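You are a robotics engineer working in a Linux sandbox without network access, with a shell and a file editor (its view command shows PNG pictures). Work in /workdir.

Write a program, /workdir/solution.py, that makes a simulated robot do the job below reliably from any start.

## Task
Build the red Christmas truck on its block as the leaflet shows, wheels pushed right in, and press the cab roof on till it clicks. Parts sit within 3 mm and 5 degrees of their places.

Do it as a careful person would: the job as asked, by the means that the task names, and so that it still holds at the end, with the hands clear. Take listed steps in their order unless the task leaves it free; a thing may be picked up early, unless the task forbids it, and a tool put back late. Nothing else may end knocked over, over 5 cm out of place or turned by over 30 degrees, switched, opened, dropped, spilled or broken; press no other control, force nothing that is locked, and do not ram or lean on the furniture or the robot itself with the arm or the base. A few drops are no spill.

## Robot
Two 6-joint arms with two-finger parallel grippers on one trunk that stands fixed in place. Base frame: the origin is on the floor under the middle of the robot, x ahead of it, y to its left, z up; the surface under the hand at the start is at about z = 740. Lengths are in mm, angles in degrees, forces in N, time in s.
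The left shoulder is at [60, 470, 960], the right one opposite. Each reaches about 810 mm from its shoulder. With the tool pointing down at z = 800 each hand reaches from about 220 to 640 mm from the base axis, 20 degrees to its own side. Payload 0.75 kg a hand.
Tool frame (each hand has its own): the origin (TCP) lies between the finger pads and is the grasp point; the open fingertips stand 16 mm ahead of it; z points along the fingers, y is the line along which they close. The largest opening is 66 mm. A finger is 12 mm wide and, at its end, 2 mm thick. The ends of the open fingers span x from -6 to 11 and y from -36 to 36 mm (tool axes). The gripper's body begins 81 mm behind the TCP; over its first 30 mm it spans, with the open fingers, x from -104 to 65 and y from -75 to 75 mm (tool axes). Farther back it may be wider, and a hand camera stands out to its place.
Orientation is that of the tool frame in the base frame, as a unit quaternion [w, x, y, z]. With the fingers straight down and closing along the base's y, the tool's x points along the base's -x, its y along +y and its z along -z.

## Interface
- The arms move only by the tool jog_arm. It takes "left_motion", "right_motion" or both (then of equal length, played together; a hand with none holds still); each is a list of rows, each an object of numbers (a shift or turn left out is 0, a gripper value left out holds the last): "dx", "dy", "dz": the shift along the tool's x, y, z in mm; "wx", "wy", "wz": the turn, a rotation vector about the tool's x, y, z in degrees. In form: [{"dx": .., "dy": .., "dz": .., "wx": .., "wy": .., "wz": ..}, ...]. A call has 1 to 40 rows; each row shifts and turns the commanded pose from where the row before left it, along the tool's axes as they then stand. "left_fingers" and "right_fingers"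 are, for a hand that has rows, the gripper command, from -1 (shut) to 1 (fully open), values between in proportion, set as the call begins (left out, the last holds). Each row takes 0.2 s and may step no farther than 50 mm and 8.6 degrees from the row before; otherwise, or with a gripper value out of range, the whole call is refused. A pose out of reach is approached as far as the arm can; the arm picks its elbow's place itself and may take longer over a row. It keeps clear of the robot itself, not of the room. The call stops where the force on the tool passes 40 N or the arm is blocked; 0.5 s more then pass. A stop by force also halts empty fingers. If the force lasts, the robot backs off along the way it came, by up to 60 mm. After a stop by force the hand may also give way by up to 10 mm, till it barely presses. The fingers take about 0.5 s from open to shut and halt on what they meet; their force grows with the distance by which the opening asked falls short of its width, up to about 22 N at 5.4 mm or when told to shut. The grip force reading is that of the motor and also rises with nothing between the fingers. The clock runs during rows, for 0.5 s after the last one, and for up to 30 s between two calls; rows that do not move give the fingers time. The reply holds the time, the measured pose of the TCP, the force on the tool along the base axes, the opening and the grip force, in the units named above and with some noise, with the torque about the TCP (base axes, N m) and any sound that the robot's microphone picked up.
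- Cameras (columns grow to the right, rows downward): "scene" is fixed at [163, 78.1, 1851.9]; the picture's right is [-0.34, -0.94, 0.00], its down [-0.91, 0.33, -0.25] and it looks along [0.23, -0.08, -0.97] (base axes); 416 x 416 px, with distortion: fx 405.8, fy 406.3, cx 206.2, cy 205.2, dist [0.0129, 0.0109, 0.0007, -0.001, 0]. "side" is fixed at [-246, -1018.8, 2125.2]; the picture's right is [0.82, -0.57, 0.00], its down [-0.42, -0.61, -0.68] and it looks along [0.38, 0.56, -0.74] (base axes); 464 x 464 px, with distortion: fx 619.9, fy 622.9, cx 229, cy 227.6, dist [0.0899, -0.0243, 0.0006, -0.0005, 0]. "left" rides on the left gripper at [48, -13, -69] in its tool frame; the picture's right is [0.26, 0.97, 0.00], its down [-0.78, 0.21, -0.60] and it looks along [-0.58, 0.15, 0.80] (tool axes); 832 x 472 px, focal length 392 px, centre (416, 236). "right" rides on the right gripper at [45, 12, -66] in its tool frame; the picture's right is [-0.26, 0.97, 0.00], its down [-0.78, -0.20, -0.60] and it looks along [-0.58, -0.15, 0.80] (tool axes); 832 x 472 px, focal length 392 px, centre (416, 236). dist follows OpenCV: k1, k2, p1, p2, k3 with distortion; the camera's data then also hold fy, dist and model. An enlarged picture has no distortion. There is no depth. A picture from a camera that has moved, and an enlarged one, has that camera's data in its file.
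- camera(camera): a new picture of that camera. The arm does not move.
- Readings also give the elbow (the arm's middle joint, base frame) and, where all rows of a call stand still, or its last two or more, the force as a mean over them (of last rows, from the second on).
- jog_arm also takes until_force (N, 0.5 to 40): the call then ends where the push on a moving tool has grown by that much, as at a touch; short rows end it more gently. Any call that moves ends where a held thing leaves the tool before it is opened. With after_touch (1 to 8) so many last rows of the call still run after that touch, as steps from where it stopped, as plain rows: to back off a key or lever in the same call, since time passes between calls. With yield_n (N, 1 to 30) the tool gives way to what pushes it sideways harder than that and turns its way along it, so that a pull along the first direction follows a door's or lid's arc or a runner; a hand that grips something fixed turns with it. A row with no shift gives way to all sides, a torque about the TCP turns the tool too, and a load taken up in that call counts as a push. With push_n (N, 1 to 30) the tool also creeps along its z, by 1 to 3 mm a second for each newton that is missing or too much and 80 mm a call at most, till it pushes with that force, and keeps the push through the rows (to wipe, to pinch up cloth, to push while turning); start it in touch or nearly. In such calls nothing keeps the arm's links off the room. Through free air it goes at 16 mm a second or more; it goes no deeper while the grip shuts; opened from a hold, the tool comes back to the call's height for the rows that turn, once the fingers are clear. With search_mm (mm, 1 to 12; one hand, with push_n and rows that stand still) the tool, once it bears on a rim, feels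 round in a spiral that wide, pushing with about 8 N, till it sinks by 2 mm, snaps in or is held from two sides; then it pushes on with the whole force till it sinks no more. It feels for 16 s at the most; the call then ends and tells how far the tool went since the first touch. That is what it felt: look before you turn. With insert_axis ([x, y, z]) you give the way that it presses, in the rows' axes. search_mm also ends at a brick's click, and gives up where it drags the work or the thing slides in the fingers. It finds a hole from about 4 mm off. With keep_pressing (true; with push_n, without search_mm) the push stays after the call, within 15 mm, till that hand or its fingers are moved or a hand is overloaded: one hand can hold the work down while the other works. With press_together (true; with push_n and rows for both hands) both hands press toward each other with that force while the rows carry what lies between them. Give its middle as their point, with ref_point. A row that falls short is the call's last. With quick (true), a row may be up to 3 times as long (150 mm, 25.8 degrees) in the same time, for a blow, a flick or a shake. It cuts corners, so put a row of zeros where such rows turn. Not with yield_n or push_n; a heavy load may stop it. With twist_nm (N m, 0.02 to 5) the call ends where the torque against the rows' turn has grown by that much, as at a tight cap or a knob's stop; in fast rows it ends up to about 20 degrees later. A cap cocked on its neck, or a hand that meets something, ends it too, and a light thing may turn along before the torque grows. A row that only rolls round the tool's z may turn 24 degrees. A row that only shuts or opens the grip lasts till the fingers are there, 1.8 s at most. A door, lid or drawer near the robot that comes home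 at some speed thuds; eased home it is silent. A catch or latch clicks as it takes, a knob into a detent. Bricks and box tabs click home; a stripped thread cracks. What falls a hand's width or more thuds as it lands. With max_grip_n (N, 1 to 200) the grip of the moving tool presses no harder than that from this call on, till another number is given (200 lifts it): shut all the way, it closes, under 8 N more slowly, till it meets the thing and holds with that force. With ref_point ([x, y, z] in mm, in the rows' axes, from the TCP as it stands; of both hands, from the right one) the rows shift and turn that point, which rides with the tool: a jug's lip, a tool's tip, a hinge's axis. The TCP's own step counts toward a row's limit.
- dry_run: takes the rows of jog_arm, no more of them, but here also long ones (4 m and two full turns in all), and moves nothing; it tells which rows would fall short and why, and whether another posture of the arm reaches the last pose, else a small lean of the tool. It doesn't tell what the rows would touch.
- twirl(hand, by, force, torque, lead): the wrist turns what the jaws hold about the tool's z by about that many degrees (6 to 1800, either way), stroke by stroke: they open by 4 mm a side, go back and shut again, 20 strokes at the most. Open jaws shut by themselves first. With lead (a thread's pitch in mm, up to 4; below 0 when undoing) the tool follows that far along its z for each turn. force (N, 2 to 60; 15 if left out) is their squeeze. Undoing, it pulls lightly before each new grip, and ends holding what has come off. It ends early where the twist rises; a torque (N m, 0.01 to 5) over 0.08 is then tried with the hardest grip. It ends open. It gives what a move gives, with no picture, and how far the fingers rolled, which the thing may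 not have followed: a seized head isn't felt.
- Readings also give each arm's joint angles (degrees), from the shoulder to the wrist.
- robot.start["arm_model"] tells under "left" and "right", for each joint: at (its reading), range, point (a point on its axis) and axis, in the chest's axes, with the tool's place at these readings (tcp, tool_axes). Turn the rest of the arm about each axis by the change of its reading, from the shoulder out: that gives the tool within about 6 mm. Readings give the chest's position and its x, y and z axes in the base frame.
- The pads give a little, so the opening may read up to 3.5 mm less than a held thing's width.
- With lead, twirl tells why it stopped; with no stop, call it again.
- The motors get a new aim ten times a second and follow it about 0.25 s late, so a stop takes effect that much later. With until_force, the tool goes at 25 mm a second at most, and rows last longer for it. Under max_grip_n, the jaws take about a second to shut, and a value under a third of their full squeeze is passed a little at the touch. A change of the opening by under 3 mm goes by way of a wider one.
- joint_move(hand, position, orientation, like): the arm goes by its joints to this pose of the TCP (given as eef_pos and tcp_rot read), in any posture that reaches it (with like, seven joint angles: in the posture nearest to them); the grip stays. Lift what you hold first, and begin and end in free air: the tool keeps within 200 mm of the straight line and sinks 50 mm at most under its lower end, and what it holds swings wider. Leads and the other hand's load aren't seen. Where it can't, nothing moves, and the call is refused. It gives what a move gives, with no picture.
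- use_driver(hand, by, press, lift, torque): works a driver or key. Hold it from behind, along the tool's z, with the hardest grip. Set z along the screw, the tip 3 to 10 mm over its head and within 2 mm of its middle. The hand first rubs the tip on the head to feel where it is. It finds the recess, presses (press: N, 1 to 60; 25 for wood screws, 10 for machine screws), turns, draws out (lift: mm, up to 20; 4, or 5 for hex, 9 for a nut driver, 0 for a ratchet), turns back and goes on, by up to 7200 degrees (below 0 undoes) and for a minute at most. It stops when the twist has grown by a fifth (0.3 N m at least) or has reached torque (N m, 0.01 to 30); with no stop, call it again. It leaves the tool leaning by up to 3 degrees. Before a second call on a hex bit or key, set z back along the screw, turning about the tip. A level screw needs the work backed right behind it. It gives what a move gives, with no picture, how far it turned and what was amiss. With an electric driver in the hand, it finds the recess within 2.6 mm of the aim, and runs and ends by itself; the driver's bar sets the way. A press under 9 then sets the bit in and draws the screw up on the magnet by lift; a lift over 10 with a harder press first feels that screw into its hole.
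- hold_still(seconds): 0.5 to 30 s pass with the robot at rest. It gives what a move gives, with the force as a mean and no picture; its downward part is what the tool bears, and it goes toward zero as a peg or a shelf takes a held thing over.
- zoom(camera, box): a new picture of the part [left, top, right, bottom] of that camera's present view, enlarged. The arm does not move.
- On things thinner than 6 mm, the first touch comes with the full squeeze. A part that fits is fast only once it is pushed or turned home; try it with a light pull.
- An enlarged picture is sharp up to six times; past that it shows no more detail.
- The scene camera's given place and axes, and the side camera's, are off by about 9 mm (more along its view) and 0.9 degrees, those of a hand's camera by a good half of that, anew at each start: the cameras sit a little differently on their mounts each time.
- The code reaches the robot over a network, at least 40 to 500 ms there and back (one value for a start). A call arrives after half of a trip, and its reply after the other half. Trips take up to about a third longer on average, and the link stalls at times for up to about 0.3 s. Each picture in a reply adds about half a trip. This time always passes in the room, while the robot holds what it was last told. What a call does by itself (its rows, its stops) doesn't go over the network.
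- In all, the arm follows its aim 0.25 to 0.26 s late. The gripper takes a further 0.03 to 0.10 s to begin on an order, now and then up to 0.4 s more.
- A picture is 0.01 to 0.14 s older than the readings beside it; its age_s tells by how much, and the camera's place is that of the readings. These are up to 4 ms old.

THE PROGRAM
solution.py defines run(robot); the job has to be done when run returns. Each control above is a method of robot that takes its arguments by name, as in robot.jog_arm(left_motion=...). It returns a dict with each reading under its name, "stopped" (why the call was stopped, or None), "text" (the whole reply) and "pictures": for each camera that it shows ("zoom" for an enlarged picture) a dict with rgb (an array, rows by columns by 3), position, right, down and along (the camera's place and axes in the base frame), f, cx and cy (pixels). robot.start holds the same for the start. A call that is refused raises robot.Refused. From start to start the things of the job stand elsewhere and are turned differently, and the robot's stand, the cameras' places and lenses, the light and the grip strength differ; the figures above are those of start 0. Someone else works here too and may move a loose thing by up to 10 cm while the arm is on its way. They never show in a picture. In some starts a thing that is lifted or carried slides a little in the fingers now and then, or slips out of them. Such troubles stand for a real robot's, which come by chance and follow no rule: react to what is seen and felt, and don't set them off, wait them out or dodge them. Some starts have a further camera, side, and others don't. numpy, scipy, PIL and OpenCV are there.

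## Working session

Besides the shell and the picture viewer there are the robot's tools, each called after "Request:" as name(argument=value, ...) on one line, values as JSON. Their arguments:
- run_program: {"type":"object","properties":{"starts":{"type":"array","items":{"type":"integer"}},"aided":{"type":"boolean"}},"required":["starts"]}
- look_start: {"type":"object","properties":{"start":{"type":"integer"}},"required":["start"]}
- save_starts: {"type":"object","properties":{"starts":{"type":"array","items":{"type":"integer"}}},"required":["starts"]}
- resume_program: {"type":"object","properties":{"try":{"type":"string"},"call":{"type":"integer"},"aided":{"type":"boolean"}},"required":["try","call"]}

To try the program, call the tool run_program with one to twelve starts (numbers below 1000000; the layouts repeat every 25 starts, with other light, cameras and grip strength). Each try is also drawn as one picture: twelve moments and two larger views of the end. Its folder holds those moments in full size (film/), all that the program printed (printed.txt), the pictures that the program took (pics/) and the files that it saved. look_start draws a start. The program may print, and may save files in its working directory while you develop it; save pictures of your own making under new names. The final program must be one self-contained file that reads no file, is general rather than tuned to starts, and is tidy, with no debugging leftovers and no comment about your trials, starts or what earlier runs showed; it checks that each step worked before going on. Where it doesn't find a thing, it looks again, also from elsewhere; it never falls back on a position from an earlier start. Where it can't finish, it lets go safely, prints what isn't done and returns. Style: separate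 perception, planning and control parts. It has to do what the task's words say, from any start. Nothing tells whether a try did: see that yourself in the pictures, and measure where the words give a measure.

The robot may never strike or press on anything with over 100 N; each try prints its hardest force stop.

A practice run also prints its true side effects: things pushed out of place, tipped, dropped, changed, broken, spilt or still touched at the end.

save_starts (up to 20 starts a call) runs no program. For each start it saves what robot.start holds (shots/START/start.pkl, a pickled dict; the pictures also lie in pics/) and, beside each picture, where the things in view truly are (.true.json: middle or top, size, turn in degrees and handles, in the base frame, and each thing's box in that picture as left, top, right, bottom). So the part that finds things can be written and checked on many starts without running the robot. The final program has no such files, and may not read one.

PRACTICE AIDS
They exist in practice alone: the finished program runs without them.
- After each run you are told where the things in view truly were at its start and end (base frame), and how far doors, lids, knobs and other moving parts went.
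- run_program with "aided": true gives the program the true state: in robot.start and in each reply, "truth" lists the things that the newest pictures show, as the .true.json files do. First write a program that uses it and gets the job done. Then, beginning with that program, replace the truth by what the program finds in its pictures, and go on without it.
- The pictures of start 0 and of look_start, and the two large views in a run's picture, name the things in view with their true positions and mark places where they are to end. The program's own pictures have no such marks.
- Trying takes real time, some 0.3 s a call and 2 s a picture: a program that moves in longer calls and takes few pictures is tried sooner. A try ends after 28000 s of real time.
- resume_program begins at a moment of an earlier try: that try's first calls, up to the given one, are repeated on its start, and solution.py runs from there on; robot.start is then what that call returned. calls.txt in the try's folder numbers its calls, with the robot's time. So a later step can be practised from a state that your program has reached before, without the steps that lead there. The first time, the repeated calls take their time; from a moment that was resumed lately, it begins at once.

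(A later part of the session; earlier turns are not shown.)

```bash
cd /workdir && tail -n 30 /tmp/fake_start8/log.txt | cut -c1-220 && wc -l src/*.py
```

```text
 File "/workdir/solution.py", line 2834, in attempt
 step()
 ~~~~^^
 File "/workdir/solution.py", line 2844, in <lambda>
 self.attempt(lambda: step(seat), f"the {seat.name}")
 ~~~~^^^^^^
 File "/workdir/solution.py", line 2880, in <lambda>
 f=getattr(cls,name); setattr(cls,name,lambda s,*a,**k:g(f,s,*a,**k))
 ~^^^^^^^^^^^^
 File "/workdir/solution.py", line 2970, in _
 save_state(s,f"ck{_G['calls']}.pkl"); say('CK',_G['calls']); _pk.dump(REC,open('rec.pkl','wb')); return f(s,seat)
 ~^^^^^^^^
 File "/workdir/solution.py", line 2802, in move_something
 self.take(part, carry, seat).fit(seat)
 ~~~~~~~~~~~~~~~~~~~~~~~~~~~~~~~~^^^^^^
 File "/workdir/solution.py", line 2546, in fit
 self.go(pose(self.planner.way_in(relief, tool_at(-hover), 55 * is_flat)) @ tool_at(-hover))
 ~~~~~~~~~~~~~~~~~~~^^^^^^^^^^^^^^^^^^^^^^^^^^^^^^^^^^^^^^^
 File "/workdir/solution.py", line 1538, in way_in
 + NEVER * (self.hand.model.inverse(tools, ease=True)[1] < 0))]
 ~~~~~~~~~~~~~~~~~~~~~~~^^^^^^^^^^^^^^^^^^
 File "/workdir/solution.py", line 1059, in inverse
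 joints, spare = self.chain.inverse(self.chain.eased(where) if ease else where)
 ~~~~~~~~~~~~~~~~^^^^^^^
 File "/workdir/solution.py", line 228, in eased
 reach = tool[:3, 3] - self.shoulder
 ~~~~~~~~~~~~^~~~~~~~~~~~~~~
ValueError: operands could not be broadcast together with shapes (3,4) (3,) 

  34.3 END cpu 1 MB 158
   234 src/10_geometry.py
   196 src/20_solids.py
   109 src/25_kit.py
    33 src/26_bench.py
   174 src/28_kinds.py
   275 src/30_vision.py
   238 src/35_world.py
   116 src/42_eyes.py
   427 src/50_planning.py
   338 src/55_survey.py
   226 src/60_control.py
   297 src/65_skills.py
   205 src/70_job.py
  2868 total
```

```bash
cd /workdir && cat src/70_job.py
```

```text
# ======================================================================================
# The job
# ======================================================================================

class Job:
    """Fills the seats in the order of the leaflet, and checks each by sight before going on."""

    STEPS_PER_SEAT = 14
    EASY_REACH = 360

    def __init__(self, robot):
        self.robot = robot
        self.world = World(robot.start)
        self.eyes = Eyes(robot, self.world)
        self.surveyor = Surveyor(robot, self.world)
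        self.workers = left, right = [Worker(robot, self.world, self.eyes, hand) for hand in self.world.hands]
        left.partner, right.partner = right, left
        self.planners = [left.planner, right.planner]

    def get_ready(self):
        """Finds the board and the parts, and from the hands' first pictures where the hands truly are."""
        world, start = self.world, self.robot.start
        world.place_robot(pose(-500 * X - BOARD_HEIGHT * Z))
        self.park()
        if not self.surveyor.find_board():
            raise Mishap("the board isn't found")
        for worker in self.workers:
            hand = worker.hand
            hand.take(start)
            self.eyes.find_mount(hand, start["pictures"][hand.side])
            self.eyes.look(hand, reply=start)
            hand.take(worker.arm.reply)

    @property
    def helper_first(self):
        return sorted(self.workers, key=lambda worker: not worker.is_helping)

    def park(self):
        for worker in self.helper_first:
            worker.park()

    def survey(self):
        self.park()
        self.surveyor.survey()

    def worker_near(self, spot):
        return min(self.workers, key=lambda worker: norm(worker.hand.model.shoulder - spot))

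    def inspect(self, part):
        """Takes a close look at a part whose pose is in doubt."""
        worker, views = self.worker_near(part.middle), []
        part.is_doubtful = False
        for _ in range(2):
            used = [unit(part.middle - view.camera.pose[:3, 3]) for view in views]
            if worker.aim(part.middle, clearest_sight(part, self.world.things, worker.hand.model.shoulder, used)):
                self.eyes.look(worker.hand)
                views.append(self.eyes.last_view)
        if views and not reconsider(self.world, part, views):
            self.world.forget(part)

    def locate(self, kind):
        """Makes sure of the loose parts of a kind. What the scene camera misses, the hands look for."""
        world = self.world
        if world.needs_survey:
            self.survey()
        for spot in [None] + [(x, y, 70) for y in (130, 330, -130, -330) for x in (-100, 130)]:
            if spot and self.worker_near(spot).aim(spot, -Z):
                self.eyes.look(self.worker_near(spot).hand)
                Finder(world, self.eyes.last_view).find(kind)
            for part in world.loose:
                if part.kind is kind and part.is_doubtful:
                    self.inspect(part)
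            if any(part.kind is kind for part in world.loose):
                return

    def worker_for(self, seat):
        """The arm at work, unless the other one is much nearer to this seat."""
        return min(self.workers, key=lambda worker: 120 * worker.is_parked + norm(
            worker.hand.model.shoulder - seat.pose[:3, 3] * (1, 5 if seat.kind is WHEEL else 1, 1)))

    def sight(self, seat, subject):
        """Looks at a seat, from a second side if need be. Tells whether the subject showed."""
        worker = self.worker_for(seat)
        target = apply(seat.pose, seat.kind.shape.middle)
        inward = unit(-target * (1, 6 if seat.kind is WHEEL else 2, 0))
        return any(worker.view(target, unit(slant * inward - Z), subject) for slant in (0.5, 0.1))

    def check(self, seat):
        """Judges a seated part; presses it if it stands proud, and disowns it if it sits wrong."""
        part, worker = seat.part, self.worker_for(seat)
        if not self.sight(seat, part):
            self.world.forget(part)
            raise Mishap(f"the {seat.name} isn't seen in its place")
        proud, beside, turned = seat.misfit(part.pose)
        is_tight = part.kind in PRESS_FORCES
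        is_home = proud < (0.9 if is_tight else 1.3) + 0.3 * seat.presses
        if part.kind is ROOF and seat.presses < 2:
            is_home = any(worker.arm.heard_click for worker in self.workers) and proud < 2
        if is_home and beside < 2.2 and turned < 3.5:
            seat.is_done = True
        elif part.kind.button and seat.presses < 3 and seat.holds(part.pose):
            seat.presses += 1
            worker.press(seat)
        else:
            self.world.unseat(part)
            raise Mishap(f"the {seat.name} doesn't sit right")

    def take(self, part, carry, seat=None):
        """Picks a part up, after a look at the truck if the arm or the seat needs one."""
        world = self.world
        worker = self.workers[world.hands.index(carry.hand)]
        if len(carry.hand.model.sightings) < 2 or (seat and world.chassis.doubt > 0.6):
            worker.view((seat or world.chassis).pose[:3, 3] * (1, 0, 1), -Z, world.chassis)
        worker.pick(part, carry)
        return worker

    def move_something(self, seat):
        """Makes the next carry towards filling a seat."""
        world = self.world
        if seat.kind is CAB:
            self.bring_tail_within_reach()
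        self.locate(seat.kind)
        candidates = [part for part in world.loose if part.kind is seat.kind]
        for part in candidates:
            if seat.holds(part.pose):
                return world.seat_part(seat, part)
        step = next_carry(self.planners, world, seat)
        if step is None:
            world.needs_survey = True
            for part in candidates:
                part.is_doubtful = True
            raise Mishap(f"no {seat.kind.name} can be brought to its place")
        part, carry, is_last = step
        if part.is_doubtful:
            self.inspect(part)
        elif is_last:
            self.take(part, carry, seat).fit(seat)
        else:
            part.times_aside += 1
            self.take(part, carry).put_down(carry.goal)

    def bring_tail_within_reach(self):
        """Over the cab the arms don't reach far, so a distant board is drawn nearer for a while."""
        world = self.world
        for _ in range(2):
            if world.needs_survey:
                self.survey()
            excess = -np.mean([hand.model.shoulder[0] for hand in world.hands]) - self.EASY_REACH
            if excess < 25:
                return
            for part in world.loose:
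                x, y, _ = part.middle
                if x < world.board.shape.low[0] and abs(y) < world.board.shape.high[1] + part.shape.radius:
                    for carry in plan_aside(self.planners, world.things, part, [np.zeros(3)])[1][:1]:
                        self.take(part, carry).put_down(carry.goal)
            self.worker_near(TOWING_PEG).draw_board(-excess * X)

    def put_board_back(self):
        if self.world.needs_survey:
            self.survey()
        way_back = self.world.bench.pose[:3, 3]
        if way_back[0] > 12:
            self.worker_near(FRONT_FENCE).push_board(way_back)
            self.survey()

    def attempt(self, step, subject):
        """Runs a step, and clears up if it goes wrong. Tells whether it went well."""
        try:
            step()
            return True
        except (Mishap, self.robot.Refused) as mishap:
            print(f"At {subject}: {mishap}.")
            self.recover()
            return False

    def fill(self, seat):
        for _ in range(self.STEPS_PER_SEAT):
            step = self.check if seat.part else self.move_something
            self.attempt(lambda: step(seat), f"the {seat.name}")
            if seat.is_done:
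                return True
        return False

    def recover(self):
        for worker in self.helper_first:
            try:
                worker.recover()
            except Mishap as mishap:
                print(f"Then {mishap}.")

    def build(self):
        seats = self.world.seats
        if any(self.attempt(self.get_ready, "the start") for _ in range(3)):
            all(self.fill(seat) for seat in seats)
            for _ in range(3):
                self.attempt(self.put_board_back, "the board")
            any(self.attempt(self.park, "the end") for _ in range(3))
        missing = [seat.name for seat in seats if not seat.is_done]
        print(f"Not done: {', '.join(missing)}." if missing else "The truck is built.")


def run(robot):
    Job(robot).build()
```

```bash
cd /workdir && cat src/50_planning.py
```

```text
# ======================================================================================
# Planning
# ======================================================================================

NEVER = 1e3
PICK_PLAY, RELEASE_PLAY = 11.0, 6.0
TALLEST_LOOSE = 112
STAND_OFF = 45
VIEW_DISTANCE = 215
ATTITUDES = np.array([turn(heading * Z) @ turn((180 - tilt) * Y) @ turn(roll * Z)
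                      for tilt in range(0, 61, 10) for heading in range(0, 360 if tilt else 1, 20)
                      for roll in range(0, 360, 30)])


def apply_all(poses, points):
    return points @ np.swapaxes(poses[..., :3, :3], -1, -2) + poses[..., None, :3, 3]


def cloud(shape, step):
    return np.vstack([shape.skin(step)[0], shape.edges[::max(1, round(step / EDGE_STEP)), :3],
                      shape.corners])


class Relief:
    """The height of what stands on the bench, in cells of 1 mm, grown by several margins."""

    CORNER, CELLS = np.array([-330, -620]), (900, 1300)
    MARGINS = np.array([0, 1, 2, 3, 5, 8, 12, 18])
    FINE = 8

    def __init__(self, bodies):
        self.height = np.full(self.CELLS, -9, np.float32)
        for body in bodies:
            for solid in body.shape.bulk:
                if solid.material != TABLE:
                    self._paint(solid, body.pose)
        grown, self.layers = np.round(self.height * self.FINE).astype(np.int16), []
        for margin in range(self.MARGINS[-1] + 1):
            if margin in self.MARGINS:
                self.layers.append(grown.ravel())
            kernel = cv2.getStructuringElement((cv2.MORPH_CROSS, cv2.MORPH_RECT)[margin % 2], (3, 3))
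            grown = np.maximum(grown + self.FINE, cv2.dilate(grown, kernel) + self.FINE * (margin % 2))

    def _paint(self, solid, where):
        corners = apply(where, solid.corners)
        flat = corners[:, :2] - self.CORNER
        low = np.clip(np.floor(flat.min(0)).astype(int), 0, self.CELLS)
        high = np.clip(np.ceil(flat.max(0)).astype(int) + 1, 0, self.CELLS)
        x, y = np.ogrid[low[0]:high[0], low[1]:high[1]]
        x, y = x + self.CORNER[0], y + self.CORNER[1]
        top = np.full(high - low, corners[:, 2].max())
        for a, b, c, d in solid.planes @ inv(where):
            if c > 0.05:
                top = np.minimum(top, -(a * x + b * y + d) / c)
        for a, b, d in ConvexHull(corners[:, :2]).equations:
            top[a * x + b * y + d > 0] = -99
        window = self.height[low[0]:high[0], low[1]:high[1]]
        np.maximum(window, top, out=window)

    def _cells(self, points):
        cell = np.clip(np.rint(points[..., :2] - self.CORNER), 0, np.subtract(self.CELLS, 1)).astype(int)
        return cell[..., 0] * self.CELLS[1] + cell[..., 1]

    def under(self, points):
        return self.height.ravel()[self._cells(points)]

    def clearance(self, clouds):
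        """For each cloud of points the widest margin that it keeps, or -1."""
        cells, z = self._cells(clouds), clouds[..., 2] * self.FINE
        near = np.nonzero(z < self.layers[-1][cells])
        rows, cells, z = near[0], cells[near], z[near]
        out = np.full(len(clouds), self.MARGINS[-1])
        for layer, less in zip(self.layers[::-1], [*self.MARGINS[-2::-1], -1]):
            near = z < layer[cells]
            rows, cells, z = rows[near], cells[near], z[near]
            out[rows] = less
        return out


class Planner:
    """Chooses grips and ways for one hand."""

    def __init__(self, hand):
        self.hand = hand
        self.finger = finger_shape(1)
        fine, coarse = cloud(self.finger, 3), cloud(self.finger, 7)
        self.tip_cloud = fine[fine[:, 2] > 0]
        self.finger_cloud = np.vstack([self.tip_cloud, coarse[coarse[:, 2] <= 0]])
        self.body_cloud = cloud(hand.gripper.shape, 12)
        self._holds = {}

    def fingers(self, points, openings):
        one = points + np.multiply.outer(openings, Y / 2)[..., None, :]
        return np.concatenate([one, one * (1, -1, 1)], -2)

    def room(self, relief, tools, opening, load=None):
        """Clearance of the whole gripper, and of what it carries, at these tool poses."""
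        points = [self.fingers(self.finger_cloud, opening), self.body_cloud]
        if load is not None:
            points.append(apply(load.local, cloud(load.shape, 6)))
        return relief.clearance(apply_all(np.asarray(tools), np.vstack(points)))

    def holds(self, kind, row):
        """Whether only the pads touch the part in this grip."""
        if (kind, row) not in self._holds:
            points = apply(inv(kind.grips[row, 0]), kind.shape.edges[:, :3])
            beside = np.c_[points[:, 0], np.abs(points[:, 1]) - kind.widths[row] / 2 - 1.5, points[:, 2]]
            self._holds[kind, row] = (self.finger.distance(beside).min() > -0.6
                                      and self.hand.gripper.shape.distance(points).min() > 3)
        return self._holds[kind, row]

    def posture_cost(self, tools):
        """How awkward these tool poses are for the arm and for its camera."""
        cost = np.full(tools.shape[:-2], NEVER)
        chosen = tools[..., 2, 2] < -0.25
        tools = tools[chosen]
        joints, spare = self.hand.model.inverse(tools)
        gaze = angle(tools[:, :3, :3] @ self.hand.camera.local[:3, 2], -Z)
        cost[chosen] = (np.interp(spare, (0.5, 3, 8, 20), (20, 10, 3, 0), left=NEVER)
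                        + np.interp(joints[:, 2], (20, 35), (5, 0))
                        + (angle(tools[:, :3, 2], -Z) / 40) ** 2 + (np.maximum(gaze - 40, 0) / 25) ** 2
                        + 6 * np.abs(tools[:, 2, 1]) + np.maximum(np.abs(joints[:, 3]) - 100, 0) / 10)
        return cost

    def room_cost(self, relief, tools, widths, play):
        """How tight it is for the gripper at these tool poses, and just above them."""
        fingers = np.concatenate([self.fingers(self.tip_cloud, widths), self.fingers(
            self.finger_cloud, np.minimum(widths + play, WIDEST))], -2)
        body = apply_all(tools, self.body_cloud)
        elbow, wrist = self.hand.model.elbow_and_wrist(self.hand.model.inverse(tools)[0])
        forearm = wrist[:, None] + np.linspace(0, 0.6, 12)[:, None] * (elbow - wrist)[:, None] - 55 * Z
        off_board = (np.abs(body[..., 1]) > 345) & (body[..., 2] < 40)
        return (np.interp(relief.clearance(apply_all(tools, fingers)), (0, 1, 2, 3, 5), (25, 8, 3, 1, 0), left=NEVER)
                + np.interp(relief.clearance(np.concatenate([body, forearm], 1)), (1, 2, 3, 5, 8, 12),
                            (25, 14, 9, 4, 1.5, 0), left=NEVER)
                + 10 * off_board.any(1))

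    def way_out(self, relief, tool, opening, part):
        """The direction in which the open hand best backs off from a part, or comes to it."""
        steps = np.array([3, 6, 10, 16, 24, 34, STAND_OFF])
        fingers = self.fingers(self.finger_cloud[self.finger_cloud[:, 2] > -30], opening)
        best, best_score = Z, -np.inf
        for rise, aside in itertools.product((0, 0.3, 0.6, 1, -1.5), (0, -12, 12, -25, 25)):
            way = unit(rise * Z - (1 - rise) * tool[:3, :3] @ rot(aside * X)[:, 2])
            tools = np.array([pose(way * step) @ tool for step in steps])
            to_part = part.shape.distance(apply_all(inv(part.pose) @ tools, fingers).reshape(-1, 3))
            to_part = np.minimum(to_part.reshape(len(steps), -1).min(1), 4)
            score = (np.min(self.room(relief, tools, opening) - steps / 12, initial=3)
                     + to_part.min() + 2 * np.minimum(to_part, 2.8).sum() - abs(rise) - abs(aside) / 30
                     - NEVER * (way[2] < 0.25 or self.hand.model.inverse(tools[-1], ease=True)[1] < 0))
            if score > best_score:
                best, best_score = way, score
        return best

    def way_in(self, relief, tool, height=0):
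        """An offset of about this height from a pose, at which the hand and its load have room all round."""
        offsets = np.array([(x, y, z) for z in range(10, 130, 10) for x in (0, -7, 7) for y in (0, -7, 7)])
        tools = np.array([pose(offset) @ tool for offset in offsets])
        room = self.room(relief, tools, self.hand.opening, self.hand.held)
        return offsets[np.argmin(norm(offsets - height * Z, axis=1) + 30 * np.maximum(5 - room, 0)
                                 + NEVER * (self.hand.model.inverse(tools, ease=True)[1] < 0))]

    def best_of(self, relief, tools, opening, costs=0.0, play=0.0):
        """The index of the easiest of these tool poses, or None."""
        costs = costs + self.posture_cost(tools)
        chosen = np.argsort(costs)[:150]
        chosen = chosen[costs[chosen] < NEVER]
        if not len(chosen):
            return None
        costs = costs[chosen] + self.room_cost(relief, tools[chosen], np.full(len(chosen), opening), play)
        return chosen[costs.argmin()] if costs.min() < NEVER else None

    def best_goal(self, relief, goals):
        """The easiest of these poses for the part as it is held, or None."""
        part = self.hand.held
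        if not goals:
            return None
        places, costs = (np.array(column) for column in zip(*goals))
        twins = part.kind.twins
        tools = (places[:, None] @ np.linalg.inv(part.local @ twins)).reshape(-1, 4, 4)
        best = self.best_of(relief, tools, self.hand.opening, np.repeat(costs, len(twins)), RELEASE_PLAY - 2)
        if best is None:
            return None
        part.relabel(twins[best % len(twins)])
        return places[best // len(twins)]

    def pointing(self, relief, point, target, axis, wish, opening):
        """An easy pose that has a point of the tool at the target and an axis of it about as wished."""
        tools = pose(target) @ ATTITUDES @ pose(-point)
        best = self.best_of(relief, tools, opening, (angle(tools[:, :3, :3] @ axis, wish) / 12) ** 2
                            + np.abs(self.hand.model.inverse(tools)[0][:, 5] - self.hand.joints[5]) / 90)
        return None if best is None else tools[best]

    def _ladder(self, joints):
        """Postures each a rung higher: straight up, or from the shoulder where that is out of reach."""
        model, rungs = self.hand.model, [joints]
        while model.forward(rungs[-1])[2, 3] < 420 and len(rungs) < 30:
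            higher, spare = model.inverse(pose(20 * Z) @ model.forward(rungs[-1]), ease=True)
            rungs.append(higher if spare > 0 else rungs[-1] - (0, 2, 0, 0, 0, 0))
        return np.array(rungs), model.forward(np.array(rungs))[:, 2, 3]

    def route(self, relief, goal, opening):
        """Postures that lead up, across and down to the goal, clear of everything."""
        hand = self.hand
        (up, up_heights), (down, down_heights) = self._ladder(hand.joints), self._ladder(goal)
        ends = hand.model.forward(np.array([hand.joints, goal]))
        distance, turning = gap(*ends)
        far = distance > 70 or turning > 30
        enough = 18 if far else min(8, self.room(relief, ends, opening, hand.held).min())
        lowest = np.vstack([self.body_cloud, [16 * Z]] + (
            [apply(hand.held.local, hand.held.shape.corners)] if hand.held else []))
        for height in range(0, 420, 20):
            a, b = up[:np.searchsorted(up_heights, height) + 1], down[:np.searchsorted(down_heights, height) + 1]
            count = int(np.abs((b[-1] - a[-1]) * (1, 1, 1, 0.4, 0.4, 0.25)).max() / 1.5) + 2
            tools = hand.model.forward(np.linspace(a[-1], b[-1], count))
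            if far and apply_all(tools, lowest)[..., 2].min() < TALLEST_LOOSE:
                continue
            if self.room(relief, tools, opening, hand.held).min() >= max(enough, 1):
                break
        return np.vstack([a, b[::-1]])


def clearest_sight(part, screens, shoulder, used=()):
    """A new direction, on the side of this shoulder, in which a camera sees most of a part's edges."""
    points = apply(part.pose, part.shape.edges[::3, :3])
    outward = unit((part.middle - shoulder) * (1, 1, 0))

    def merit(way):
        eye = part.middle - VIEW_DISTANCE * way
        shown = cast(screens, eye, unit(points - eye))[0] > norm(points - eye, axis=1) - 1.5
        return (shown.mean() + 0.3 * np.abs(way @ part.pose[:3, :3]).min()
                + sum(min(angle(way, other), 40) / 80 for other in used))

    return max((unit(rot(heading * Z) @ outward - dip * Z)
                for heading in range(-45, 46, 15) for dip in (0.7, 1, 1.4, 2.5)[:4 if used else 3]), key=merit)


class Stance:
    """What each grip costs one hand while a part is at one pose. Tightness is worked out on demand."""

    def __init__(self, planner, relief, kind, where, cost, play, grips, lead_in=None):
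        self.planner, self.relief, self.kind, self.where = planner, relief, kind, where
        self.play, self.grips, self.lead_in = play, grips, lead_in
        self.by_twin = (planner.posture_cost(where @ grips) + cost).astype(np.float32)
        self.costs = self.by_twin.min(1)
        self.checked = self.costs >= NEVER

    def check(self, rows):
        rows = rows[~self.checked[rows]]
        row, twin = np.nonzero(self.by_twin[rows] < NEVER)
        row = rows[row]
        for k in range(0, len(row), 100):
            r, t = row[k:k + 100], twin[k:k + 100]
            tools = self.where @ self.grips[r, t]
            cost = self.planner.room_cost(self.relief, tools, self.kind.widths[r], self.play)
            if self.lead_in is not None:
                cost = np.maximum(cost, self.planner.room_cost(
                    self.relief, pose(self.lead_in) @ tools, self.kind.widths[r], self.play))
            self.by_twin[r, t] += cost
        self.costs[rows] = self.by_twin[rows].min(1) + [
            0 if self.planner.holds(self.kind, r) else NEVER for r in rows]
        self.checked[rows] = True

    def grip(self, row):
        return self.grips[row, self.by_twin[row].argmin()]


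class Carry:
    """One pick and place: which hand, the grip on the part as it lies, and as it is put down."""

    def __init__(self, pick, place, row, cost):
        self.hand = pick.planner.hand
        self.pick_grip, self.place_grip = pick.grip(row), place.grip(row)
        self.square_grip = pick.kind.grips[row, pick.by_twin[row].argmin() % len(pick.kind.twins)]
        self.width, self.goal, self.cost = pick.kind.widths[row], place.where, cost


def cheapest_carries(picks, rests, places, legs):
    """The cheapest chain of so many carries. Each argument has a row of stances per pose, one per hand."""
    layers = [picks] + [rests] * (legs - 1) + [places]
    grip_costs = picks[0][0].kind.costs
    for _ in range(400):
        tables = [np.array([[stance.costs for stance in row] for row in layer]) for layer in layers]
        arriving = [tables[-1]]
        for table in tables[-2:0:-1]:
            onward = (table + arriving[0].min(0) + grip_costs).min((1, 2))
            arriving.insert(0, table + onward[:, None, None])
        carries, here, settled = [], 0, True
        for leg in range(legs):
            total = tables[leg][here] + arriving[leg].min(0) + grip_costs
            if total.min() >= NEVER:
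                return None
            side, row = np.unravel_index(total.argmin(), total.shape)
            there = arriving[leg][:, side, row].argmin()
            pair = layers[leg][here][side], layers[leg + 1][there][side]
            carries.append(Carry(*pair, row, total.min()))
            if not (pair[0].checked[row] and pair[1].checked[row]):
                settled = False
                both = pair[0].costs + pair[1].costs + grip_costs + NEVER * (pair[0].checked & pair[1].checked)
                rows = np.argsort(both)[:80 // pair[0].grips.shape[1] + 1]
                for stance in pair:
                    stance.check(rows[both[rows] < NEVER])
            here = there
        if settled:
            return carries
    return None


def rest_poses(kind, relief, rests=None):
    """Poses in which the part may be put down on free spots of the board, with their costs."""
    free = cv2.distanceTransform((np.abs(relief.height) < 0.5).astype(np.uint8), cv2.DIST_L2, 5)
    spots = []
    for _ in range(10):
        cell = np.unravel_index(free.argmax(), free.shape)
        spots.append(np.r_[cell + relief.CORNER, 0])
        cv2.circle(free, (int(cell[1]), int(cell[0])), 55, 0, -1)
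    points, out = cloud(kind.shape, 5), []
    for up, cost in rests or kind.rests:
        sweep = 360 // len(kind.twins) if abs(up @ kind.axis) > 0.9 else 360
        for spot, yaw in itertools.product(spots, range(0, sweep, 30)):
            where = pose(spot, rot(yaw * Z) @ swing(up, Z)) @ pose(-kind.shape.middle)
            where[2, 3] -= apply(where, points)[:, 2].min()
            footprint = apply(where, points) * (1, 1, 0) + 5.5 * Z
            if relief.under(footprint).min() > -1 and relief.clearance(footprint[None])[0] >= 5:
                out.append((where, cost))
    return out


def entries(seat):
    """Poses in which a part may be let go in its seat, with their costs.

    Where the fingers have no room or the arm no reach, a part need only be a little way in, and
    a thin one may lean. It slides the rest of the way, or is pressed home.
    """
    shape = seat.kind.shape
    out = [(pose(-seat.way * short) @ seat.pose, 0.7 * short)
           for short in np.linspace(0, min(7, seat.depth - 5), 4)]
    if seat.kind in (BED_SIDE, RAIL, TAILGATE):
        along = Y if seat.kind is TAILGATE else X
        pivot = pose((shape.low[2] + 2.5) * Z)
        for lean, pitch in itertools.product((-8, -4, 0, 4, 8), (-2, 0, 2)):
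            tipped = pivot @ turn(lean * along + pitch * np.cross(Z, along)) @ inv(pivot)
            out.append((out[3][0] @ tipped, 5 + abs(lean) + 3 * abs(pitch)))
    return out


def plan_carries(planners, relief, part, goals, lead_in=None):
    """The cost of bringing a part to one of the goals, and the carries that it takes.

    If one grip won't do, the part is put down on the board in between.
    """
    kind = part.kind

    def stances(poses, *more):
        return [[Stance(planner, relief, kind, where, cost, *more) for planner in planners]
                for where, cost in poses]

    take_costs = kind.take_costs
    for failed in part.failed_grips:
        apart = twist_between(failed, kind.takes.reshape(-1, 4, 4)).reshape(*kind.takes.shape[:2], 6)
        take_costs = take_costs + 6 * np.exp(-np.sum((apart / 20) ** 2, -1))
    picks = stances([(part.pose, take_costs)], PICK_PLAY, kind.takes)
    places = stances(goals, RELEASE_PLAY, kind.grips, lead_in)
    plans, rests = [(NEVER, [])], None
    for legs in (1, 2, 3) if places else ():
        if any(cost < 14 * legs for cost, _ in plans):
            break
        if legs == 2:
            rests = stances(rest_poses(kind, relief), PICK_PLAY, kind.grips)
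        carries = cheapest_carries(picks, rests, places, legs) if legs == 1 or rests else None
        if carries:
            plans.append((carries[0].cost + 8 * (legs - 1), carries))
    return min(plans, key=lambda plan: plan[0])


def plan_to_seat(planners, things, part, seat):
    relief = Relief([body for body in things if body is not part])
    lead_in = None
    if seat.kind is WHEEL:
        lead_in = -seat.way * (seat.depth + 6)
        tyre = cloud(WHEEL.shape, 5)
        tyre = apply(seat.pose, tyre[tyre[:, 1] < 0])
        if relief.clearance(np.array([tyre + share * lead_in for share in (0.3, 0.65, 1)])).min() < 2:
            return NEVER, []
    frailty = 25 * (part.kind.costs[:, None] >= FRAIL)
    goals = [(where, cost + frailty) for where, cost in entries(seat)]
    return plan_carries(planners, relief, part, goals, lead_in)


def plan_aside(planners, things, part, spots):
    """A plan to put a part down away from the truck and from these spots."""
    relief = Relief([body for body in things if body is not part])
    away = [(where, cost) for where, cost in rest_poses(part.kind, relief)
            if min(norm(where[:3, 3] - spot) for spot in spots) > 120
            and abs(where[1, 3]) > 115 and where[2, 2] > 0.9]
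    return plan_carries(planners, relief, part, away)


def next_carry(planners, world, seat):
    """The part to move next for this seat, its carry, and whether that ends in the seat.

    A loose part that is in the way is first put aside. Returns None if nothing helps.
    """
    spot = seat.pose[:3, 3]
    options = []
    for part in sorted((part for part in world.loose if part.kind is seat.kind),
                       key=lambda part: norm(part.middle - spot * (1, 4, 1))):
        cost, carries = plan_to_seat(planners, world.things, part, seat)
        options.append((cost + 12 * len(options), part, carries, len(carries) == 1))
        if cost < 16:
            break
    if not options:
        return None
    cost, wanted = min(options, key=lambda option: option[0])[:2]
    for other in world.loose if cost > 30 else ():
        if other is wanted or min(norm(other.middle - spot), norm(other.middle - wanted.middle)) > 150:
            continue
        things = [body for body in world.things if body is not other]
        if plan_to_seat(planners, things, wanted, seat)[0] < min(cost - 12, NEVER):
            first, carries = plan_aside(planners, world.things, other, (spot, wanted.middle))
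            if carries:
                then = plan_to_seat(planners, things + [Part(other.kind, carries[-1].goal)], wanted, seat)[0]
                options.append((first + 8 + 10 * other.times_aside + then, other, carries, False))
    cost, part, carries, is_last = min(options, key=lambda option: option[0])
    return (part, carries[0], is_last) if cost < NEVER else None
```

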